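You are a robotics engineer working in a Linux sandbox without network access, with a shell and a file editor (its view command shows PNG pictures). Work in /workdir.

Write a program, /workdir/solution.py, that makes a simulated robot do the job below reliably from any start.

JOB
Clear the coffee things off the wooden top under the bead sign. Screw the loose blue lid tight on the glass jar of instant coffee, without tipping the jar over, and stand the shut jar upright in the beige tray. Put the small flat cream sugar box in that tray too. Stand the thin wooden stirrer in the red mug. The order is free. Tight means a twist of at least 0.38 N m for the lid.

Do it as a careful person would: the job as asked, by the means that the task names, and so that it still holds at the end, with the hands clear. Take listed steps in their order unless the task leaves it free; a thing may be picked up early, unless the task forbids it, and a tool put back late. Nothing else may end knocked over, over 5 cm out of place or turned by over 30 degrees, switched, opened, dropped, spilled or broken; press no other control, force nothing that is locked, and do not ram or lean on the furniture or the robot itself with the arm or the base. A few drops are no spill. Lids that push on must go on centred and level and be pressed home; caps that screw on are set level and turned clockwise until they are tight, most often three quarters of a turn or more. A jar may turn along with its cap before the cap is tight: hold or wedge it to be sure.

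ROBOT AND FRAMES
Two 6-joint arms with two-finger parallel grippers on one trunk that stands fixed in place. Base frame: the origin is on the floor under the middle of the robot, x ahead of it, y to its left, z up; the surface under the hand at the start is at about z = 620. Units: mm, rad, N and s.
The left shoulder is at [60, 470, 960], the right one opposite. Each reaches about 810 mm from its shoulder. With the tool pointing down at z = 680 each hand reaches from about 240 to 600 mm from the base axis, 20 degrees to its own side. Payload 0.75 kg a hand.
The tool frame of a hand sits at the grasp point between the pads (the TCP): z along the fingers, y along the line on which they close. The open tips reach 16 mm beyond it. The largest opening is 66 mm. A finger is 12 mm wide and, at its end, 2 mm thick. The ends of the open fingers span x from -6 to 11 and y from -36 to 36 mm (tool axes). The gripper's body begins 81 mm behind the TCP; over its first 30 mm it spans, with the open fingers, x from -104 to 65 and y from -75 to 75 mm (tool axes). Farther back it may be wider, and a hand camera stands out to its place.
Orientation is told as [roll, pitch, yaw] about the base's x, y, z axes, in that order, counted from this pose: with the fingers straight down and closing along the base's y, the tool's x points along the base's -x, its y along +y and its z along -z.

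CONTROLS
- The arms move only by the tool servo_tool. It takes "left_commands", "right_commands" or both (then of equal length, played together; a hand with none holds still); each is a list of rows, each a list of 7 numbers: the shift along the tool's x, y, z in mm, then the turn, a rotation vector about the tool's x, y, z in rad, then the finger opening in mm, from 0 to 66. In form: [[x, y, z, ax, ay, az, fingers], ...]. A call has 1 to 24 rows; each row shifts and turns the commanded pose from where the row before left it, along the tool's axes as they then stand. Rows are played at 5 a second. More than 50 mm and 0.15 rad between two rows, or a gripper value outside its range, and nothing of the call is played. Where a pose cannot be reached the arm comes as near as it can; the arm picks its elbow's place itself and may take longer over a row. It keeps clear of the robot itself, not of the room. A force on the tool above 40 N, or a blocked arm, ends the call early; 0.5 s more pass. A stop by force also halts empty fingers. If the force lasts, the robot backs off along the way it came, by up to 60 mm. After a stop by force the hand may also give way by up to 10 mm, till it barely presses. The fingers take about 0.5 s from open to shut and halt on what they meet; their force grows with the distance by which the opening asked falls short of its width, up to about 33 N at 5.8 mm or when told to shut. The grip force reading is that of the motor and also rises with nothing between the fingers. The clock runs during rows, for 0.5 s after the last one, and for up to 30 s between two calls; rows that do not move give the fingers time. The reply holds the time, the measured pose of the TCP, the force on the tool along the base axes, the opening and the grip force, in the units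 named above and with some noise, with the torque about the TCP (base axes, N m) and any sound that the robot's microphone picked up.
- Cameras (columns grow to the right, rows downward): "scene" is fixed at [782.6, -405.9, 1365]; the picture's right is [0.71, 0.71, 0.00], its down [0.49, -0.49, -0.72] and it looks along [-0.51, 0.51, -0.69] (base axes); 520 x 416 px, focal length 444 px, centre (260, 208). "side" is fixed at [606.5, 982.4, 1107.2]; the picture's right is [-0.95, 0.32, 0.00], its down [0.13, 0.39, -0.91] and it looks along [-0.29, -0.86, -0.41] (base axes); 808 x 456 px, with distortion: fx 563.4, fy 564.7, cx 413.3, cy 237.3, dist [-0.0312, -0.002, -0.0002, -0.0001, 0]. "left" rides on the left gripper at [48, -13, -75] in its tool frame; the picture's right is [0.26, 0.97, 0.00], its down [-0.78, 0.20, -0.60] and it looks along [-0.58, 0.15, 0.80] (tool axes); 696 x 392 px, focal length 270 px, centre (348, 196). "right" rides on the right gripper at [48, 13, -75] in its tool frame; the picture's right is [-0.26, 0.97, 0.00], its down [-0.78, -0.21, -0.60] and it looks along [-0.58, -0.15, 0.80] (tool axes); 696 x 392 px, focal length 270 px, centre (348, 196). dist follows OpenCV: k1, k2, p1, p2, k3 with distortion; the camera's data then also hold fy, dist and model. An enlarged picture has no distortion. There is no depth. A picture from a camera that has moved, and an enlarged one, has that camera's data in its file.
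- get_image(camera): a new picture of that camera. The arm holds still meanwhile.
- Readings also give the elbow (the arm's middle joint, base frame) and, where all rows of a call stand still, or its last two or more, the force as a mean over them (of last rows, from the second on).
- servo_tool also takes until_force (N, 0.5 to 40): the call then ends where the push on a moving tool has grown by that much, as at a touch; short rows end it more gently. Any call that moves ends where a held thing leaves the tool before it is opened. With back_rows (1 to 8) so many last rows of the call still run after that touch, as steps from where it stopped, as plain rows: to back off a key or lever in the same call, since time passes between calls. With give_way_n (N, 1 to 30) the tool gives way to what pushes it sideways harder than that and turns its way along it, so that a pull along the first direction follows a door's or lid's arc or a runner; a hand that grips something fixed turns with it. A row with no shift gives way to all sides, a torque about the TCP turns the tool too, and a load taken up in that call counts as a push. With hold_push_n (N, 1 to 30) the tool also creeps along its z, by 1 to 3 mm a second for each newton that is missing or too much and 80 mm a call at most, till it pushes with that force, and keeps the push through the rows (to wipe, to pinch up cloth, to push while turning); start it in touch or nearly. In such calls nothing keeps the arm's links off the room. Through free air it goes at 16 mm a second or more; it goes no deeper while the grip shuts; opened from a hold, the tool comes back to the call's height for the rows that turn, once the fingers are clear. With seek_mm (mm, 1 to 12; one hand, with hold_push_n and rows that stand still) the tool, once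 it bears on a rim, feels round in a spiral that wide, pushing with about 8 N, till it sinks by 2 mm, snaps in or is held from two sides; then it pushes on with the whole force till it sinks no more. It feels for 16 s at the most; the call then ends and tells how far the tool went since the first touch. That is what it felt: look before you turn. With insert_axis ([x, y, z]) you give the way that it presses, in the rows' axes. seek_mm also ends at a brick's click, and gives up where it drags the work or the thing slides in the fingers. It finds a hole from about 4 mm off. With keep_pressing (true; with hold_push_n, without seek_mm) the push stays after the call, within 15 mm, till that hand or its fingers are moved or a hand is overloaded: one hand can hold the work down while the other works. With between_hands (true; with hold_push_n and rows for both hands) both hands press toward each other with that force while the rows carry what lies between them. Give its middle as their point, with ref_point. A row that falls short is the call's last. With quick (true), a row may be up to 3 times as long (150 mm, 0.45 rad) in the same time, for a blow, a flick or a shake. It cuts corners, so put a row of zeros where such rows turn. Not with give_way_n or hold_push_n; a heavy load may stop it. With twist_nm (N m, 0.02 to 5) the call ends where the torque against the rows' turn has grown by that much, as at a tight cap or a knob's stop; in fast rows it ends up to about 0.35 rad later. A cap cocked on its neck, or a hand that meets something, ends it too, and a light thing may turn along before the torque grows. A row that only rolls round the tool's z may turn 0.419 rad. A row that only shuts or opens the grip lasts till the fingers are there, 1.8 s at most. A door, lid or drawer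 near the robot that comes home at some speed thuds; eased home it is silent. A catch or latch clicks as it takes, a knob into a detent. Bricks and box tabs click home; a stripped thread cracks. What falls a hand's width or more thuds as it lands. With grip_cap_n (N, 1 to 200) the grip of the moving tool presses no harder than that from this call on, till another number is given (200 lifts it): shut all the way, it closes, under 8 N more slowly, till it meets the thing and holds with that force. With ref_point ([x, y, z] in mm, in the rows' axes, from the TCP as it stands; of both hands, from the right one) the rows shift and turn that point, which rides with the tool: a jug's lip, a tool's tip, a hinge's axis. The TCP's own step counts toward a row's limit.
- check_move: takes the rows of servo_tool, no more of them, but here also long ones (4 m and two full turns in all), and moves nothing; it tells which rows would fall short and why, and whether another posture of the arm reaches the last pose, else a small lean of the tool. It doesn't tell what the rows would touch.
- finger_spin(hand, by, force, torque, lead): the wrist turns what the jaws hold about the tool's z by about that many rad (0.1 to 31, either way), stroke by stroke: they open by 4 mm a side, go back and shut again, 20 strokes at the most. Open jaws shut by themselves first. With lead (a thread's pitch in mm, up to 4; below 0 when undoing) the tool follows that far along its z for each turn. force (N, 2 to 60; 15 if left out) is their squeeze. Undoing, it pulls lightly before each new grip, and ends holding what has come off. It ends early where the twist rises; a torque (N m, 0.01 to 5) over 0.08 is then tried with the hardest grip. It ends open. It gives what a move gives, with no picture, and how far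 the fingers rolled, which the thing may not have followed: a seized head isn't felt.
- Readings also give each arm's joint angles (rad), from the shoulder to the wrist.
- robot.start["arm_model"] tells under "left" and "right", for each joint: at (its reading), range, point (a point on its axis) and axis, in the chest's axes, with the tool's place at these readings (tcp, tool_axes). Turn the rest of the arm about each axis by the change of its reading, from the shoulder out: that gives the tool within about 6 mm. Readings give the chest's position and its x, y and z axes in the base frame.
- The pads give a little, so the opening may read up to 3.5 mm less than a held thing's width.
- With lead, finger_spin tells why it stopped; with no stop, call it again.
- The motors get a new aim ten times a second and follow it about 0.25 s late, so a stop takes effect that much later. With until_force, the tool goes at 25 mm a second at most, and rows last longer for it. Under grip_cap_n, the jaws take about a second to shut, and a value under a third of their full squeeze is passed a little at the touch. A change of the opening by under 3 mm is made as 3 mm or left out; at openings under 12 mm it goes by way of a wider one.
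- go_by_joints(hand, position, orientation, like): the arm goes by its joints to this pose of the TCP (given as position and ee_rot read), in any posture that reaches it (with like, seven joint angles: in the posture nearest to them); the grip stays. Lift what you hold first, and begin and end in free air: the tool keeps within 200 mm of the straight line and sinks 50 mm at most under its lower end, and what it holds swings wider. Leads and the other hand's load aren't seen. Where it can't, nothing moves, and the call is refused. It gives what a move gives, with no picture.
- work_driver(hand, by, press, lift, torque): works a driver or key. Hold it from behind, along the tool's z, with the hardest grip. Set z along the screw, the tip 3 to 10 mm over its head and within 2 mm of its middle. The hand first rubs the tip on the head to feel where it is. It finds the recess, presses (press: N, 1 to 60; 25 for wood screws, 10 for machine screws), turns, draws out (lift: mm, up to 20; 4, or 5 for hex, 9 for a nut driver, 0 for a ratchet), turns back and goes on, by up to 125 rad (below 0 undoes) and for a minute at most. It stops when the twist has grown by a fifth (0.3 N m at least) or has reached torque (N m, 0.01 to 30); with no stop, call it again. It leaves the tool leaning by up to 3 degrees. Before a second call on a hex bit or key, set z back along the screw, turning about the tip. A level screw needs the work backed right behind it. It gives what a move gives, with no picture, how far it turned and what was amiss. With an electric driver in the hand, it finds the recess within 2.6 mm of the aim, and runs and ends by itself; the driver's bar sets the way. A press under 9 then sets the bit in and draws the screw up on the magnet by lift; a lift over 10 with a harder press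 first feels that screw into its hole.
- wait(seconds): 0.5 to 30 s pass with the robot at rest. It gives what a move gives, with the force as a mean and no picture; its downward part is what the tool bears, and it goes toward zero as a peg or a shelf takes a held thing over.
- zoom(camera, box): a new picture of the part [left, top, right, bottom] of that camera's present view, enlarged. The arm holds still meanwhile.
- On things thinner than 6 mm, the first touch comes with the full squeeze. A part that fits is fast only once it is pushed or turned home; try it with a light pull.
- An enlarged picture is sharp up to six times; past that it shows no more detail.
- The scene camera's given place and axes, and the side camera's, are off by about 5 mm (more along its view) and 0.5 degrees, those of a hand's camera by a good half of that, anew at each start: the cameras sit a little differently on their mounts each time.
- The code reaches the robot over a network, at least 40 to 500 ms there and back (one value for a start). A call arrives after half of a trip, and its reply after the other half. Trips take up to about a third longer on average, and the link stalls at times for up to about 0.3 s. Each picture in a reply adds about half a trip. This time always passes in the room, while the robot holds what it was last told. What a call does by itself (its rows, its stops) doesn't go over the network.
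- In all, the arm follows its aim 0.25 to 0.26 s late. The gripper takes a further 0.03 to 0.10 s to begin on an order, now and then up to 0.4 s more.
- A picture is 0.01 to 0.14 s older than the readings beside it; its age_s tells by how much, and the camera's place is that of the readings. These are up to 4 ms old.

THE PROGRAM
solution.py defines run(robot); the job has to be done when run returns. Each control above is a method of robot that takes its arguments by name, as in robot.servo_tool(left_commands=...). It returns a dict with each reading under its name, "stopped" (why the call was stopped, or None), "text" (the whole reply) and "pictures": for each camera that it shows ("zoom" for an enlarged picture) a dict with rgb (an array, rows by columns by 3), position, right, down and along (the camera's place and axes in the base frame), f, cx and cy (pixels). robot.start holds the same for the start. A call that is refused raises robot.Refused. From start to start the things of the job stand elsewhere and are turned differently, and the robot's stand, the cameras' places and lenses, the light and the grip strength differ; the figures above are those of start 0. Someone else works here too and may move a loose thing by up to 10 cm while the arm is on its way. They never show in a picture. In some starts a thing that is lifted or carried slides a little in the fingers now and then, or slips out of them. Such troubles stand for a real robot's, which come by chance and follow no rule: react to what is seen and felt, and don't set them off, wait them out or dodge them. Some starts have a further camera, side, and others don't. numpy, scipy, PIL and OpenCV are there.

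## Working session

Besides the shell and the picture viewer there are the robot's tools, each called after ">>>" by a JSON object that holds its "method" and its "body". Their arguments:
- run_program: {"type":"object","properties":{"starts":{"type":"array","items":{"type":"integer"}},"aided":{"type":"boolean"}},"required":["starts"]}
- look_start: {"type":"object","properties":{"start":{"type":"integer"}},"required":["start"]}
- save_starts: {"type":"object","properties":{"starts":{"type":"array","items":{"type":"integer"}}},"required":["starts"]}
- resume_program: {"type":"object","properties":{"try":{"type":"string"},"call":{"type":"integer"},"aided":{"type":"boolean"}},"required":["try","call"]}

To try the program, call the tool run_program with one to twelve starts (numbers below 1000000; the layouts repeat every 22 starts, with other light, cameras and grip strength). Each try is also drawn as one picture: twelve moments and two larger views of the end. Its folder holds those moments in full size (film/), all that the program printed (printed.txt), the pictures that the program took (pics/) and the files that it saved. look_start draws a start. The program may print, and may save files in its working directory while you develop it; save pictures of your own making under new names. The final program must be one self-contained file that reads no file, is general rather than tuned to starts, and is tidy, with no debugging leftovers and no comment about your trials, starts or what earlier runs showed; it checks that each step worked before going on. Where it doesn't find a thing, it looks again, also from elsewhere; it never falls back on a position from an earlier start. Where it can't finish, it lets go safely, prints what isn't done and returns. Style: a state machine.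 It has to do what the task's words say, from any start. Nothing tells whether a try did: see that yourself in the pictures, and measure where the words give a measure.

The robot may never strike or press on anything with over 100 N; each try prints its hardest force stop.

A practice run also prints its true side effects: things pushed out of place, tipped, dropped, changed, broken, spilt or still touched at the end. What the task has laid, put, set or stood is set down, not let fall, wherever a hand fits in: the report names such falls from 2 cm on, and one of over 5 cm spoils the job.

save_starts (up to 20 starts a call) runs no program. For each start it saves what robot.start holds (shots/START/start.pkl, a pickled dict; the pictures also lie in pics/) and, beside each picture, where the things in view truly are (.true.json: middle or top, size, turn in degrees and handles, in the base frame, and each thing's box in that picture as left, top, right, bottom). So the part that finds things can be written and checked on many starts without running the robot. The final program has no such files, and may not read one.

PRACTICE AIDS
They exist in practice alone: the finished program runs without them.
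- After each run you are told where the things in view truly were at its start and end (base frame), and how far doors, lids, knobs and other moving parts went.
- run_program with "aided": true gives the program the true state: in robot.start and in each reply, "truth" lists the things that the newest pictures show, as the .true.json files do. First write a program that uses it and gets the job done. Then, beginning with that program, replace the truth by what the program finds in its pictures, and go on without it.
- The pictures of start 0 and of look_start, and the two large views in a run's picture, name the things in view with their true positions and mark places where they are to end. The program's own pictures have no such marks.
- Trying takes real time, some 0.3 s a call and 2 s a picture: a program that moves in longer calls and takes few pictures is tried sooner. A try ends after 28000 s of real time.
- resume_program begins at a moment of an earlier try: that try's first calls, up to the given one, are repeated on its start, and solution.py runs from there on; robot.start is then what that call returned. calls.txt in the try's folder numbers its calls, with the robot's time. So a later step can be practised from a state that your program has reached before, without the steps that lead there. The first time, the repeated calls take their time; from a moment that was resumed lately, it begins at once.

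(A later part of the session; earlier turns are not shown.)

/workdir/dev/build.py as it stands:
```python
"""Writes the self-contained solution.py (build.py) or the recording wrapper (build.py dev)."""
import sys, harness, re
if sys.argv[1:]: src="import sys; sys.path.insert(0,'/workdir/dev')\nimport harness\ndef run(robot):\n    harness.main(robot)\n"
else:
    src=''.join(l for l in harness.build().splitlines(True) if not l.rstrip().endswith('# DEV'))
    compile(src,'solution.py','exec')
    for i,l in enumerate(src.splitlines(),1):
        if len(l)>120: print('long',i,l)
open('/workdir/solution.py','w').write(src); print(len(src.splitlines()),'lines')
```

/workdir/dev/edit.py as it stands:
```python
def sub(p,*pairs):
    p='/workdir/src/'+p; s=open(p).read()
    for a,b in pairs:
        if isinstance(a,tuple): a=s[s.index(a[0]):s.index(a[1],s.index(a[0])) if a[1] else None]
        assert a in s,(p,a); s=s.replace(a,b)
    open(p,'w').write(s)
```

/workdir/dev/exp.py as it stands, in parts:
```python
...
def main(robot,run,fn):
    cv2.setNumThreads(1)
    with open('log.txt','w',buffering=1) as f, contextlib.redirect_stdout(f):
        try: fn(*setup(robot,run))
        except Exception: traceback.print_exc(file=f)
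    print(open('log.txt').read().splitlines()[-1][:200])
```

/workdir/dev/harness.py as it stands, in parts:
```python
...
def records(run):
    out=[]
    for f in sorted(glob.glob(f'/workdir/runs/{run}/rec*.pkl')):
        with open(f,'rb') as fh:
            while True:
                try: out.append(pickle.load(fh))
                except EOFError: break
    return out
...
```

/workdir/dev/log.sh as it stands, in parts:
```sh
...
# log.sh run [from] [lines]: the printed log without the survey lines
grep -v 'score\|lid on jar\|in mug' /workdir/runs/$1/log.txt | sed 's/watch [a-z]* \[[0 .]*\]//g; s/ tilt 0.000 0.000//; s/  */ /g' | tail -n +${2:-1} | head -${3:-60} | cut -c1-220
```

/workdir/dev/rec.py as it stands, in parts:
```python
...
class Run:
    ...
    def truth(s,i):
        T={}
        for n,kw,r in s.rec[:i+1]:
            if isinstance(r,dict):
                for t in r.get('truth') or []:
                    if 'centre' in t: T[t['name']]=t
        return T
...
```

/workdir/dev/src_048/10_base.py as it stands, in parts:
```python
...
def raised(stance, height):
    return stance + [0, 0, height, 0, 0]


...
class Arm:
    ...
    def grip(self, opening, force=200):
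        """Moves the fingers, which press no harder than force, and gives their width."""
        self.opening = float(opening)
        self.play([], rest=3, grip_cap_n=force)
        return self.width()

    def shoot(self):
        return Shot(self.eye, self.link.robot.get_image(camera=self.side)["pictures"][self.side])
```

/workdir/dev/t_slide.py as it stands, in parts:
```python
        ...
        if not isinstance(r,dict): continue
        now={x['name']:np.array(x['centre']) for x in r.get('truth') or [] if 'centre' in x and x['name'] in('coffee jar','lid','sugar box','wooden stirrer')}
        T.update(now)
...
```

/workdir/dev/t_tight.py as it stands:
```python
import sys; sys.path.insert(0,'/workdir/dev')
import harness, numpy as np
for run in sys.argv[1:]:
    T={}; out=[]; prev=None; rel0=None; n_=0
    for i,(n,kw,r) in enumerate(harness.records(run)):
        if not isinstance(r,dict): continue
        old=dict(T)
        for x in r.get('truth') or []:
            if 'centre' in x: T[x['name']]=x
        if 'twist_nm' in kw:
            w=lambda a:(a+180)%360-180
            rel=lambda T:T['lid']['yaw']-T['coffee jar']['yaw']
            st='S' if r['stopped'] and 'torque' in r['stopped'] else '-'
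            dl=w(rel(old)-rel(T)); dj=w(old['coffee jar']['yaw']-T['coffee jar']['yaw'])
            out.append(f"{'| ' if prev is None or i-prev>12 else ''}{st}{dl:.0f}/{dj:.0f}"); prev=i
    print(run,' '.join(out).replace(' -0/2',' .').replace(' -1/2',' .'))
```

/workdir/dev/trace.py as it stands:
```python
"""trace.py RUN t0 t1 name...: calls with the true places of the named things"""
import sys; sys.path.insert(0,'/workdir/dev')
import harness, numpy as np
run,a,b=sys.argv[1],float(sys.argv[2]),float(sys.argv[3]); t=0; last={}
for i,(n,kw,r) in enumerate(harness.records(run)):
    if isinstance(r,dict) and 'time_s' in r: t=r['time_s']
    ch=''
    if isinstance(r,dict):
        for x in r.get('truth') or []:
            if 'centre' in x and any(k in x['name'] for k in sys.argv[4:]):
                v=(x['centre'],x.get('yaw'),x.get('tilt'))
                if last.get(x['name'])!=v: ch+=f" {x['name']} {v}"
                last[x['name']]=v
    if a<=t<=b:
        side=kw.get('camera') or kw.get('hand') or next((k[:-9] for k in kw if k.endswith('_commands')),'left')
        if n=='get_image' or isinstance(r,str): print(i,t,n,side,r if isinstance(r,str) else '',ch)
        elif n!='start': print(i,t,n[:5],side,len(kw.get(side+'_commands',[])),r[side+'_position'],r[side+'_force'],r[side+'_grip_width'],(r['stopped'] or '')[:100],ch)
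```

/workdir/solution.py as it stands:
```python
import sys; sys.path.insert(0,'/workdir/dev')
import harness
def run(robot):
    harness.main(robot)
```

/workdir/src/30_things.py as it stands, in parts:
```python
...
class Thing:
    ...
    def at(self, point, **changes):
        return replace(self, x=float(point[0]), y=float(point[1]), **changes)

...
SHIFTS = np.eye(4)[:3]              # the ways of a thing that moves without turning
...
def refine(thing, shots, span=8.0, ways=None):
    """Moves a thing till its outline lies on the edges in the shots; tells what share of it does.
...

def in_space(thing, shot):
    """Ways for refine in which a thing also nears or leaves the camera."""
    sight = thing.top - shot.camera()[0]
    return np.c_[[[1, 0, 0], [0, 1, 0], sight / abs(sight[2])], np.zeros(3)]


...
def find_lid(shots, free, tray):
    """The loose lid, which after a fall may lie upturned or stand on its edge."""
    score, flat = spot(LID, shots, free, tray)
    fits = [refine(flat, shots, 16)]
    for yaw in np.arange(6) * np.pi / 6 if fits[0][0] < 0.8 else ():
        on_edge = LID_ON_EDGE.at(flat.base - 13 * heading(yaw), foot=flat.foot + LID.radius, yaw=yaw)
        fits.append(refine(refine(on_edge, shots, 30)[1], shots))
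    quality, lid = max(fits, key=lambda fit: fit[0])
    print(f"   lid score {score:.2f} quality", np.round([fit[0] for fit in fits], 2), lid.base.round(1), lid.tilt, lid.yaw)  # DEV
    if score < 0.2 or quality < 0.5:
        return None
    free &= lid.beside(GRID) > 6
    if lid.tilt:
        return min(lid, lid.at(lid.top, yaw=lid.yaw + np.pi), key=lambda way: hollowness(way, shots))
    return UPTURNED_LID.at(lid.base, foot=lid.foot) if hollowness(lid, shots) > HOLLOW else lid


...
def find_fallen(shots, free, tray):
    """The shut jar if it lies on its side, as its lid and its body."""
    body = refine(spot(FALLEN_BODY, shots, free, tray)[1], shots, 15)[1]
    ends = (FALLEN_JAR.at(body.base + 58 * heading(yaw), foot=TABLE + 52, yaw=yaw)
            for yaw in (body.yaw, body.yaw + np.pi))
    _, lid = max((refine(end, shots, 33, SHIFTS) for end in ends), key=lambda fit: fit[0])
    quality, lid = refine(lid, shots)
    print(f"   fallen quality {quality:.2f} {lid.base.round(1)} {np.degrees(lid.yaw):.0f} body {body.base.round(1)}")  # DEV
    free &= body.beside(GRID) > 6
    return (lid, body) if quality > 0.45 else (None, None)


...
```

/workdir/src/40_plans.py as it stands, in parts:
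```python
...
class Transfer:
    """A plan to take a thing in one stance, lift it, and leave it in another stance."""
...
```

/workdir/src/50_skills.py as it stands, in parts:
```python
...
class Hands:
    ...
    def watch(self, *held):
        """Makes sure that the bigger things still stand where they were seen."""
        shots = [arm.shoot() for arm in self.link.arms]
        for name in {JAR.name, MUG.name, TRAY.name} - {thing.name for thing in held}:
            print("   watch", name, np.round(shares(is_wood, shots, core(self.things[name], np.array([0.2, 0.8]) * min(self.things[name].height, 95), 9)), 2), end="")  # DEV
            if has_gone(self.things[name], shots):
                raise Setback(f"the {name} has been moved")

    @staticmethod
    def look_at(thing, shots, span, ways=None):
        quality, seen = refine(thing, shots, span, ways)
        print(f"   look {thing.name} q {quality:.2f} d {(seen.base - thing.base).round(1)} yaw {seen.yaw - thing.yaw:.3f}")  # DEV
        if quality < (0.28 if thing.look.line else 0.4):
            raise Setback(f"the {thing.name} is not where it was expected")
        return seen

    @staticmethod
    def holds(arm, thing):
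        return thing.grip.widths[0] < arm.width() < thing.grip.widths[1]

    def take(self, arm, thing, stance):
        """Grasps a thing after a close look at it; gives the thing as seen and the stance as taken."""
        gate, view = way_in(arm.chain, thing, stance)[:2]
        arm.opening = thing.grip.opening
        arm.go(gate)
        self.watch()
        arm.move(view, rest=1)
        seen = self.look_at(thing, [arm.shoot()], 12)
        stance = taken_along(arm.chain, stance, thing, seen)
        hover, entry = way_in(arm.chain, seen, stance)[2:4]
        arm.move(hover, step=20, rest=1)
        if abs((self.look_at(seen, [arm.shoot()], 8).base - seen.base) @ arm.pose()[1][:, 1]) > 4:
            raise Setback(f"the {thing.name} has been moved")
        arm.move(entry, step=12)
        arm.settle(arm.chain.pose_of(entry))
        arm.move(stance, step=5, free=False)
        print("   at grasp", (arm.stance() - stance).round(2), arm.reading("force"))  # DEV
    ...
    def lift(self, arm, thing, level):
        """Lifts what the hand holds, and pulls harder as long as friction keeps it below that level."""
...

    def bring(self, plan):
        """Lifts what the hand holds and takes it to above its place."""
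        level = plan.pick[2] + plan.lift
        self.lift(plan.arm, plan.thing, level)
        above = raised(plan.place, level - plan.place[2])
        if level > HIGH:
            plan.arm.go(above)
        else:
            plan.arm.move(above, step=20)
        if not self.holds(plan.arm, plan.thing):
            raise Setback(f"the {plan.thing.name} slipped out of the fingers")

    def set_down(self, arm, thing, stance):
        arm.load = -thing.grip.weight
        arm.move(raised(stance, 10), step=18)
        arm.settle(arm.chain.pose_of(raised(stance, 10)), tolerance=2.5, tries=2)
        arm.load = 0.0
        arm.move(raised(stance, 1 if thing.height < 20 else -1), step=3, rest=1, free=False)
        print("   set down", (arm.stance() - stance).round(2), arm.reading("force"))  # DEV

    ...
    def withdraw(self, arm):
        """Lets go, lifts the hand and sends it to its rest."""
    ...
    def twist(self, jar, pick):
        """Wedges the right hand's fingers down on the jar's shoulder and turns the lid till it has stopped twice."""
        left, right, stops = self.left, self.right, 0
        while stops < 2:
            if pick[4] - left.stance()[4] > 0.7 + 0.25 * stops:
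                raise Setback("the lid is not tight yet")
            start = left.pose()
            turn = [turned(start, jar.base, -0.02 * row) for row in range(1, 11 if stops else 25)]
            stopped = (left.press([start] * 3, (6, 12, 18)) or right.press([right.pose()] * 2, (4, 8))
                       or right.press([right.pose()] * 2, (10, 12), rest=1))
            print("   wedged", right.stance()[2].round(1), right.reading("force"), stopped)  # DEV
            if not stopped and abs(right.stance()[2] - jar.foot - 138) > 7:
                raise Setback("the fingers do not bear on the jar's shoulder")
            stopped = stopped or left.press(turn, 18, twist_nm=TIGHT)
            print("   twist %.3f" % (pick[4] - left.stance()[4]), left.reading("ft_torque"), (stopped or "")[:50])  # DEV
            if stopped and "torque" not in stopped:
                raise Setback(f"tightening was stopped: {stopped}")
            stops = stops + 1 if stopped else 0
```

```bash
cd /workdir/dev && python3 - <<'E'
from edit import sub
sub('50_skills.py',
('''    def bring(self, plan):
        """Lifts what the hand holds and takes it to above its place."""
        level = plan.pick[2] + plan.lift
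        self.lift(plan.arm, plan.thing, level)
        above''','''    @staticmethod
    def sag(arm, thing):
        """How far a round thing has slid down in the fingers, if the camera shows that clearly."""
        if not thing.is_round:
            return 0.0
        shot, pads = arm.shoot(), arm.stance()[:3]
        foot = pads[2] - thing.grip.height
        guesses = (thing.at(pads, foot=foot - slid) for slid in (0, 9, 18))
        quality, seen = best_fit(refine(guess, [shot], 6, in_space(guess, shot)) for guess in guesses)
        print(f"   sag {foot - seen.foot:.1f} q {quality:.2f}")  # DEV
        return max(0.0, foot - seen.foot) if quality > 0.8 else 0.0

    def bring(self, plan):
        """Lifts what the hand holds and takes it to above its place, higher by as much as it has slid."""
        level = plan.pick[2] + plan.lift
        self.lift(plan.arm, plan.thing, level)
        sag = self.sag(plan.arm, plan.thing)
        if sag > 4:
            level += sag
            self.lift(plan.arm, plan.thing, level)
        above'''),
('''    def set_down(self, arm, thing, stance):
        arm.load = -thing.grip.weight
''','''    def set_down(self, arm, thing, stance):
        stance = raised(stance, self.sag(arm, thing))
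        arm.load = -thing.grip.weight
'''))
sub('30_things.py',
('''def in_space(thing, shot):''','''def best_fit(fits):
    """The best of several results of refine."""
    return max(fits, key=lambda fit: fit[0])


def in_space(thing, shot):'''),
('max(fits, key=lambda fit: fit[0])\n    print(f"   lid score','best_fit(fits)\n    print(f"   lid score'),
('max((refine(end, shots, 33, SHIFTS) for end in ends), key=lambda fit: fit[0])','best_fit(refine(end, shots, 33, SHIFTS) for end in ends)'))
E
cat exp.py; grep -n "best_fit" ../src/*.py | cut -c1-160; grep -n "^31[5-9] \|^32[0-2] " ../runs/057_start62/calls.txt | cut -c1-120; head -3 ../runs/057_start62/calls.txt | cut -c1-200
```

```text
"""Set-up for experiments resumed from a recorded run: calibrated job, truth at hand, log in log.txt."""
import sys; sys.path.insert(0,'/workdir/dev')
import survey, harness, numpy as np, cv2, contextlib, traceback
M=survey.M
def setup(robot,run):
    link,shots,T=survey.load(run); rob=harness.Robot(robot); rob.truth={**T,**rob.truth}
    J=M.Job.__new__(M.Job); J.__init__(harness.Robot(None,run))
    link.robot,link.reply=rob,rob.start
    J.link=link; J.hands=M.Hands(link); J.top=M.find_top(shots)
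    for a in link.arms: a.command=a.read_pose()
    return J,rob
def main(robot,run,fn):
    cv2.setNumThreads(1)
    with open('log.txt','w',buffering=1) as f, contextlib.redirect_stdout(f):
        try: fn(*setup(robot,run))
        except Exception: traceback.print_exc(file=f)
    print(open('log.txt').read().splitlines()[-1][:200])
../src/30_things.py:254:def best_fit(fits):
../src/30_things.py:329:    quality, lid = best_fit(fits)
../src/30_things.py:351:    _, lid = best_fit(refine(end, shots, 33, SHIFTS) for end in ends)
../src/50_skills.py:95:        quality, seen = best_fit(refine(guess, [shot], 6, in_space(guess, shot)) for guess in guesses)
315:315 400.0 s servo_tool
316:316 400.0 s get_image
317:317 401.3 s servo_tool
318:318 402.8 s servo_tool
319:319 404.2 s servo_tool
320:320 406.4 s servo_tool
321:321 407.4 s servo_tool
322:322 410.5 s servo_tool
1 1.3 s go_by_joints
2 2.3 s servo_tool
3 3.6 s go_by_joints
```

```bash
cd /workdir && for s in 46 56 57 58 60 61 62 63 64 65 66 72; do echo "== $s: $(grep -h 'hooked depth' runs/057_start$s/log.txt | sed 's/.*hooked depth \([0-9.]*\).*/\1/' | tr '\n' ' ') tw $(grep -h 'twist' runs/057_start$s/log.txt | awk '{printf "%s%s ", $2, ($0~/torque/?"*":"")}') | $(grep -h 'look' runs/057_start$s/log.txt | sed 's/.*look \([a-z ]*\) q \([0-9.]*\).*/\1\2/' | sed 's/sugar box/b/;s/stirrer/s/;s/jar/j/;s/lid/l/;s/0\././' | tr '\n' ' ')"; done; python3 dev/t_tight.py 057_start46 057_start56 057_start57 057_start58 057_start60 057_start61 057_start62 057_start63 057_start64 057_start65 057_start66 057_start72 | cut -c1-200
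```

```text
== 46: 18.6  tw 0.293* 0.287*  | b.95 b.00 j.86 j.79 l1.00 l1.00 j.85 l1.00 l1.00 l1.00 j1.00 j1.00 j.52 j1.00 j1.00 b1.00 b.84 s1.00 s1.00 
== 56: 18.6  tw 0.207* 0.281*  | j1.00 j.98 j.62 l1.00 l.99 l.99 j1.00 j1.00 j.53 j1.00 j.99 b.89 b.73 s1.00 s.00 s.91 s.93 
== 57: 19.4  tw 0.348* 0.358*  | b.99 b.73 j.57 j.61 l1.00 l.82 j.59 l.98 l.97 l1.00 j1.00 j1.00 j.53 j1.00 j1.00 s1.00 s.94 
== 58: 18.1  tw 0.370* 0.432*  | b.98 b.75 j.65 j.72 l1.00 l.96 j.72 l1.00 l.89 l.99 j1.00 j1.00 j.49 j1.00 j1.00 s1.00 s1.00 
== 60: 18.0  tw 0.229* 0.246*  | b.97 b.82 j.71 j.72 l1.00 l1.00 j.62 l1.00 l.96 l.95 j1.00 j1.00 j.51 j1.00 j.98 s1.00 s1.00 
== 61: 18.5  tw 0.116* 0.124*  | j.58 j.59 l1.00 l1.00 j.63 l1.00 l.94 l1.00 j1.00 j1.00 j.54 j1.00 j.98 b.96 b.75 s1.00 s1.00 
== 62: 15.4  tw 0.197* 0.208*  | b.92 b.77 j.81 j.68 j.79 l1.00 l.94 l.98 j1.00 j1.00 j.49 j1.00 j1.00 j1.00 j1.00 j1.00 j1.00 s1.00 s1.00 
== 63: 19.8  tw 0.169* 0.214*  | b.88 b.78 j.70 j.76 l.92 l.78 j.82 l1.00 l.98 l1.00 j1.00 j1.00 j.52 j1.00 j1.00 s1.00 s.93 
== 64: 17.4  tw 0.244* 0.261*  | b.87 b.74 j.63 j.59 j.53 j.57 l1.00 l1.00 j.82 l1.00 l.97 l.99 j1.00 j1.00 j.51 j1.00 j.96 s1.00 s1.00 
== 65: 19.6  tw 0.266* 0.382*  | j.36 j.72 l1.00 l1.00 j.68 l1.00 l.92 l1.00 j1.00 j1.00 j.51 j1.00 j.99 b.94 b.76 b1.00 b.88 s1.00 s1.00 
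== 66: 17.4  tw 0.388* 0.397*  | b.93 b.78 j.74 j.70 j.93 j.85 j.78 l1.00 l.86 l.99 j1.00 j1.00 j1.00 j1.00 j.49 j1.00 j.98 s1.00 s.95 
== 72: 18.0  tw 0.374* 0.493*  | b.93 b.77 j.90 j.78 l1.00 l1.00 j.82 l1.00 l.88 l1.00 j1.00 j1.00 j.53 j1.00 j1.00 s1.00 s.97 
057_start46 | S16/0 S0/0
057_start56 | S12/0 S3/0
057_start57 | S19/0 S-1/1
057_start58 | S18/2 S0/3
057_start60 | S11/3 S1/0
057_start61 | S7/0 S0/0
057_start62 | S10/0 S1/0
057_start63 | S9/0 S1/1
057_start64 | S13/0 S1/0
057_start65 | S8/1 S6/0
057_start66 | S11/2 S1/0
057_start72 | S11/1 S6/0
```

```bash
cd /workdir && for s in 61 65 72 56; do echo "== $s"; grep -h "wedged\|twist\|run down" runs/057_start$s/log.txt | cut -c1-170; done; cat dev/t_tight.py; python3 - <<'E'
import sys; sys.path.insert(0,'/workdir/dev')
import harness
for s in (61,65,72):
    for i,(n,kw,r) in enumerate(harness.records(f'057_start{s}')):
        if 'twist_nm' in kw: print(s,i,len(kw['left_commands']),r['stopped'][:150])
E
```

```text
== 61
   run down [-0.7  2.7 -2.3] [ 1.9 -5.2 18.7] [-0.24 -0.31  0.34] [-0.001  0.005  0.007  0.002 -0.003  0.021]
   wedged 757.4 [ -8.3 -16.3  24.2] None
   twist 0.116 [ 0.12  0.02 -0.11] stopped in row 10 (left hand): the torque grew by 
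   wedged 757.4 [-0.9 -0.2 13.2] None
   twist 0.124 [0.15 0.13 0.  ] stopped in row 4 (left hand): the torque grew by t
== 65
   run down [-1.4  3.1 -0.9] [-3.3  3.3 22. ] [-0.23 -0.44  0.38] [-0.    -0.003  0.011  0.    -0.006  0.033]
   wedged 758.0 [ -5.  -11.8  20. ] None
   twist 0.266 [-0.52 -0.24 -0.03] stopped in row 17 (left hand): the torque grew by 
   wedged 758.0 [-0.9 -3.6 14.2] None
   twist 0.382 [-0.45 -0.26  0.15] stopped in row 10 (left hand): the torque grew by 
== 72
   run down [-1.   4.8 -2.8] [ 0.5 -1.1 21.5] [ 0.12 -0.26  0.27] [-0.001  0.005  0.009 -0.001 -0.001  0.016]
   wedged 755.8 [-5.9 -8.5 18.8] None
   twist 0.374 [-0.65 -0.19 -0.08] stopped in row 23 (left hand): the torque grew by 
   wedged 755.7 [ 2.7  4.2 10.2] None
   twist 0.493 [-0.38 -0.17 -0.11] stopped in row 10 (left hand): the torque grew by 
== 56
   run down [-1.8  3.6 -1.7] [-5.   4.  21.3] [0.1  0.05 0.34] [-0.001 -0.     0.012  0.004 -0.     0.025]
   wedged 758.4 [-3.4 -7.9 18.5] None
   twist 0.207 [ 0.2   0.15 -0.26] stopped in row 15 (left hand): the torque grew by 
   wedged 758.5 [4.1 7.6 9.6] None
   twist 0.281 [ 0.42  0.1  -0.17] stopped in row 9 (left hand): the torque grew by t
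import sys; sys.path.insert(0,'/workdir/dev')
import harness, numpy as np
for run in sys.argv[1:]:
    T={}; out=[]; prev=None; rel0=None; n_=0
    for i,(n,kw,r) in enumerate(harness.records(run)):
        if not isinstance(r,dict): continue
        old=dict(T)
        for x in r.get('truth') or []:
            if 'centre' in x: T[x['name']]=x
        if 'twist_nm' in kw:
            w=lambda a:(a+180)%360-180
            rel=lambda T:T['lid']['yaw']-T['coffee jar']['yaw']
            st='S' if r['stopped'] and 'torque' in r['stopped'] else '-'
            dl=w(rel(old)-rel(T)); dj=w(old['coffee jar']['yaw']-T['coffee jar']['yaw'])
            out.append(f"{'| ' if prev is None or i-prev>12 else ''}{st}{dl:.0f}/{dj:.0f}"); prev=i
    print(run,' '.join(out).replace(' -0/2',' .').replace(' -1/2',' .'))
61 222 24 stopped in row 10 (left hand): the torque grew by the amount asked; the commanded pose is now the measured one
61 226 10 stopped in row 4 (left hand): the torque grew by the amount asked; the commanded pose is now the measured one
65 225 24 stopped in row 17 (left hand): the torque grew by the amount asked; the commanded pose is now the measured one
65 229 10 stopped in row 10 (left hand): the torque grew by the amount asked; the commanded pose is now the measured one
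72 263 24 stopped in row 23 (left hand): the torque grew by the amount asked; the commanded pose is now the measured one
72 267 10 stopped in row 10 (left hand): the torque grew by the amount asked; the commanded pose is now the measured one
```

```bash
cd /workdir/dev && python3 - <<'E'
from edit import sub
sub('50_skills.py',
('turns the lid till it has stopped twice."""','turns the lid till it has stopped thrice."""'),
('while stops < 2:','while stops < 3:'),
('> 0.7 + 0.25 * stops:','> (0.95 if stops else 0.7):'))
E
cat > e_sag.py <<'E'
"""resume 057_start62 call 319 (jar gripped): carry on with the slide check"""
import exp, numpy as np, dataclasses
M=exp.M
def fn(J,rob):
    H=J.hands; arm=H.left; arm.opening=0.0
    tr=lambda k,n,**kw: k.at(rob.truth[n]['centre'],**kw)
    jar=dataclasses.replace(M.SHUT_JAR,grip=dataclasses.replace(M.SHUT_JAR.grip,height=143)).at((367.4,122.8))
    H.things=J.things={'jar':jar,'tray':M.TRAY.at((462,375.5),yaw=np.radians(-161)),'mug':M.MUG.at((513.5,-134.4))}
    plan=M.Transfer(arm,jar,np.array([367.4,122.8,763,0,0]),58,np.array([409.04,357.29,767,0,0]),jar.at((409.04,357.29),foot=624))
    H.bring(plan); H.watch(jar); H.set_down(arm,jar,plan.place); H.withdraw(arm); print('end')
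def run(robot): exp.main(robot,'057_start62',fn)
E
printf "import sys; sys.path.insert(0,'/workdir/dev')\nfrom e_sag import run\n" > ../solution.py; python3 -c "import e_sag"
```

```text
(no output)
```

>>> {"method": "resume_program", "body": {"try": "057_start62", "call": 319, "aided": true}}

```text
start 62: the program ran to its end; ended at 424 s after 16 calls; force stops 0; side effects: none; picture: runs/058_start62/film.png
truly, at the start (base frame, mm): coffee jar middle [295.0, 160.0, 701.0], turned 143.0 degrees; wooden stirrer middle [308.0, -202.0, 622.0], turned 38.0 degrees; staff mug0 top [511.0, -132.0, 626.0], turned 41.0 degrees; finished work tray top [461.0, 377.0, 622.0], turned -161.0 degrees; sugar box middle [464.0, 41.0, 626.0], turned -60.0 degrees; mug middle [525.0, -120.0, 668.0], turned 41.0 degrees; finished work tray middle [461.0, 377.0, 640.0], turned -161.0 degrees; lid middle [310.0, 10.0, 633.0], turned -90.0 degrees; star charm middle [785.0, 315.0, 853.0], turned 148.0 degrees; star charm middle [787.0, 279.0, 853.0], turned -88.0 degrees; button middle [787.0, 377.0, 853.0], turned -105.0 degrees; button middle [787.0, 411.0, 853.0], turned 131.0 degrees; round bead middle [787.0, 217.0, 860.0], turned 165.0 degrees; button middle [787.0, 314.0, 780.0], turned 80.0 degrees; round bead middle [787.0, 183.0, 860.0], turned -71.0 degrees; round bead middle [787.0, 377.0, 787.0], turned -173.0 degrees
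truly, at the end (base frame, mm): coffee jar middle [405.0, 368.0, 705.0], turned 160.0 degrees; wooden stirrer middle [308.0, -202.0, 622.0], turned 38.0 degrees; staff mug0 top [511.0, -132.0, 626.0], turned 41.0 degrees; finished work tray top [461.0, 377.0, 622.0], turned -161.0 degrees; sugar box middle [515.0, 396.0, 630.0], turned -31.0 degrees; lid middle [405.0, 368.0, 778.0], turned 111.0 degrees; capsule machine crank middle [580.0, -580.0, 901.0], turned to 0.0 degrees (shut 0.0, open 1110.0); finished work tray middle [461.0, 377.0, 640.0], turned -161.0 degrees; hopper capsule middle [649.0, -520.0, 1065.0], turned -91.0 degrees; mug middle [525.0, -120.0, 668.0], turned 41.0 degrees; hopper capsule middle [700.0, -520.0, 1065.0], turned -90.0 degrees; hopper capsule middle [674.0, -545.0, 1100.0], turned -90.0 degrees
truly, parts that move: capsule machine crank turns from 0 (shut) to 1110 (open) degrees: 0 at the start, 0 to 0 on the way, 0 at the end; top plan chest drawer slides from 0 (shut) to 613 (open) mm: 0 at the start, 0 to 0 on the way, 0 at the end; second plan chest drawer slides from 0 (shut) to 613 (open) mm: -0 at the start, -0 to -0 on the way, -0 at the end; third plan chest drawer slides from 0 (shut) to 613 (open) mm: 0 at the start, 0 to 0 on the way, 0 at the end
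end
```

```bash
cd /workdir && cat runs/058_start62/log.txt | cut -c1-160; python3 dev/trace.py 058_start62 0 999 jar tray | cut -c1-200; python3 dev/build.py
```

```text
   lifted [ 0.8 -2.  -2.3  0.   0. ] -4.5 [ -1.    1.  -16.1]
   sag 18.3 q 0.86
   lifted [ 1.1 -1.6 -1.5  0.   0. ] -4.5 [  0.3   1.5 -16.5]
   watch mug [0.]   watch tray [0.01 0.  ]   sag 18.8 q 0.85
   set down [-1.22 -1.18  0.68 -0.    0.  ] [ 1.1  1.1 11.8]
end
1 407.0 servo left 8 [368.3, 122.7, 827.3] [-1.0, 1.0, -16.1] 63.7   coffee jar ([369.0, 128.0, 738.0], 129.0, 3)
2 407.0 get_image left  
3 408.4 servo left 3 [369.4, 121.1, 846.5] [0.3, 1.5, -16.5] 63.7   coffee jar ([370.0, 127.0, 758.0], 129.0, 3)
4 411.5 servo left 13 [412.2, 356.4, 851.2] [18.6, -6.7, -10.4] 63.7   coffee jar ([410.0, 361.0, 761.0], 160.0, 3)
5 411.5 get_image left  
6 411.5 get_image right   coffee jar ([410.0, 362.0, 761.0], 160.0, 3)
7 411.5 get_image left  
8 413.1 servo left 3 [411.8, 357.4, 808.7] [3.1, -1.0, 3.6] 63.7   coffee jar ([410.0, 362.0, 719.0], 160.0, 3)
9 414.1 servo left 2 [409.7, 359.0, 806.1] [-2.1, 0.9, 0.0] 63.7   coffee jar ([407.0, 364.0, 717.0], 160.0, 3)
10 415.7 servo left 5 [407.7, 358.1, 796.1] [1.1, 1.1, 11.8] 63.7   coffee jar ([405.0, 363.0, 707.0], 160.0, 3)
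11 416.9 servo left 3 [407.1, 358.6, 793.7] [-5.2, 2.3, 5.1] 65.9   coffee jar ([404.0, 364.0, 707.0], 160.0, 3)
12 418.6 servo left 6 [408.0, 357.6, 841.9] [-0.7, 0.5, -10.9] 65.9   coffee jar ([405.0, 368.0, 705.0], 160.0, 0)
13 419.8 servo left 3 [408.5, 357.0, 843.1] [4.6, -1.3, -7.8] 50.0  
14 420.8 servo left 2 [408.1, 355.4, 891.9] [-1.5, 0.1, -9.8] 50.0  
15 422.7 go_by left 0 [298.7, 406.5, 963.5] [14.2, -1.6, 0.4] 50.0  
16 424.0 servo left 3 [298.3, 406.6, 963.4] [14.1, -0.3, -0.9] 65.9  
1670 lines
```

```bash
cd /workdir && grep -n "print(\|DEV\|open(\|import " solution.py; grep -n -B4 "^class Job" solution.py; python3 - <<'E'
import ast,re
src=open('/workdir/solution.py').read(); t=ast.parse(src)
names={n.name for n in ast.walk(t) if isinstance(n,(ast.FunctionDef,ast.ClassDef))}|{x.id for n in t.body if isinstance(n,ast.Assign) for tg in n.targets for x in ast.walk(tg) if isinstance(x,ast.Name)}
print('used once:',[n for n in names if len(re.findall(r'\b'+n+r'\b',src))<2])
for f in ast.walk(t):
    if isinstance(f,ast.FunctionDef):
        st={n.id for n in ast.walk(f) if isinstance(n,ast.Name) and isinstance(n.ctx,ast.Store)}; ld={n.id for n in ast.walk(f) if isinstance(n,ast.Name) and isinstance(n.ctx,ast.Load)}
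        if st-ld-{'_'}: print(f.name,st-ld)
E
cp solution.py dev/solution_059.py
```

```text
7:import contextlib
8:import itertools
9:from collections import Counter
10:from dataclasses import dataclass, replace
11:from functools import cached_property
13:import cv2
14:import numpy as np
15:from scipy.spatial.transform import Rotation
1537:                print(f"Setback: {setback}.")
1666:        print("Not done: " + "; ".join(undone) + "." if undone else "The job is done.")
1512-
1513-
1514-# ----------------------------------------------------------------------------------------------- state machine
1515-
1516:class Job:
used once: ['TIP']
```

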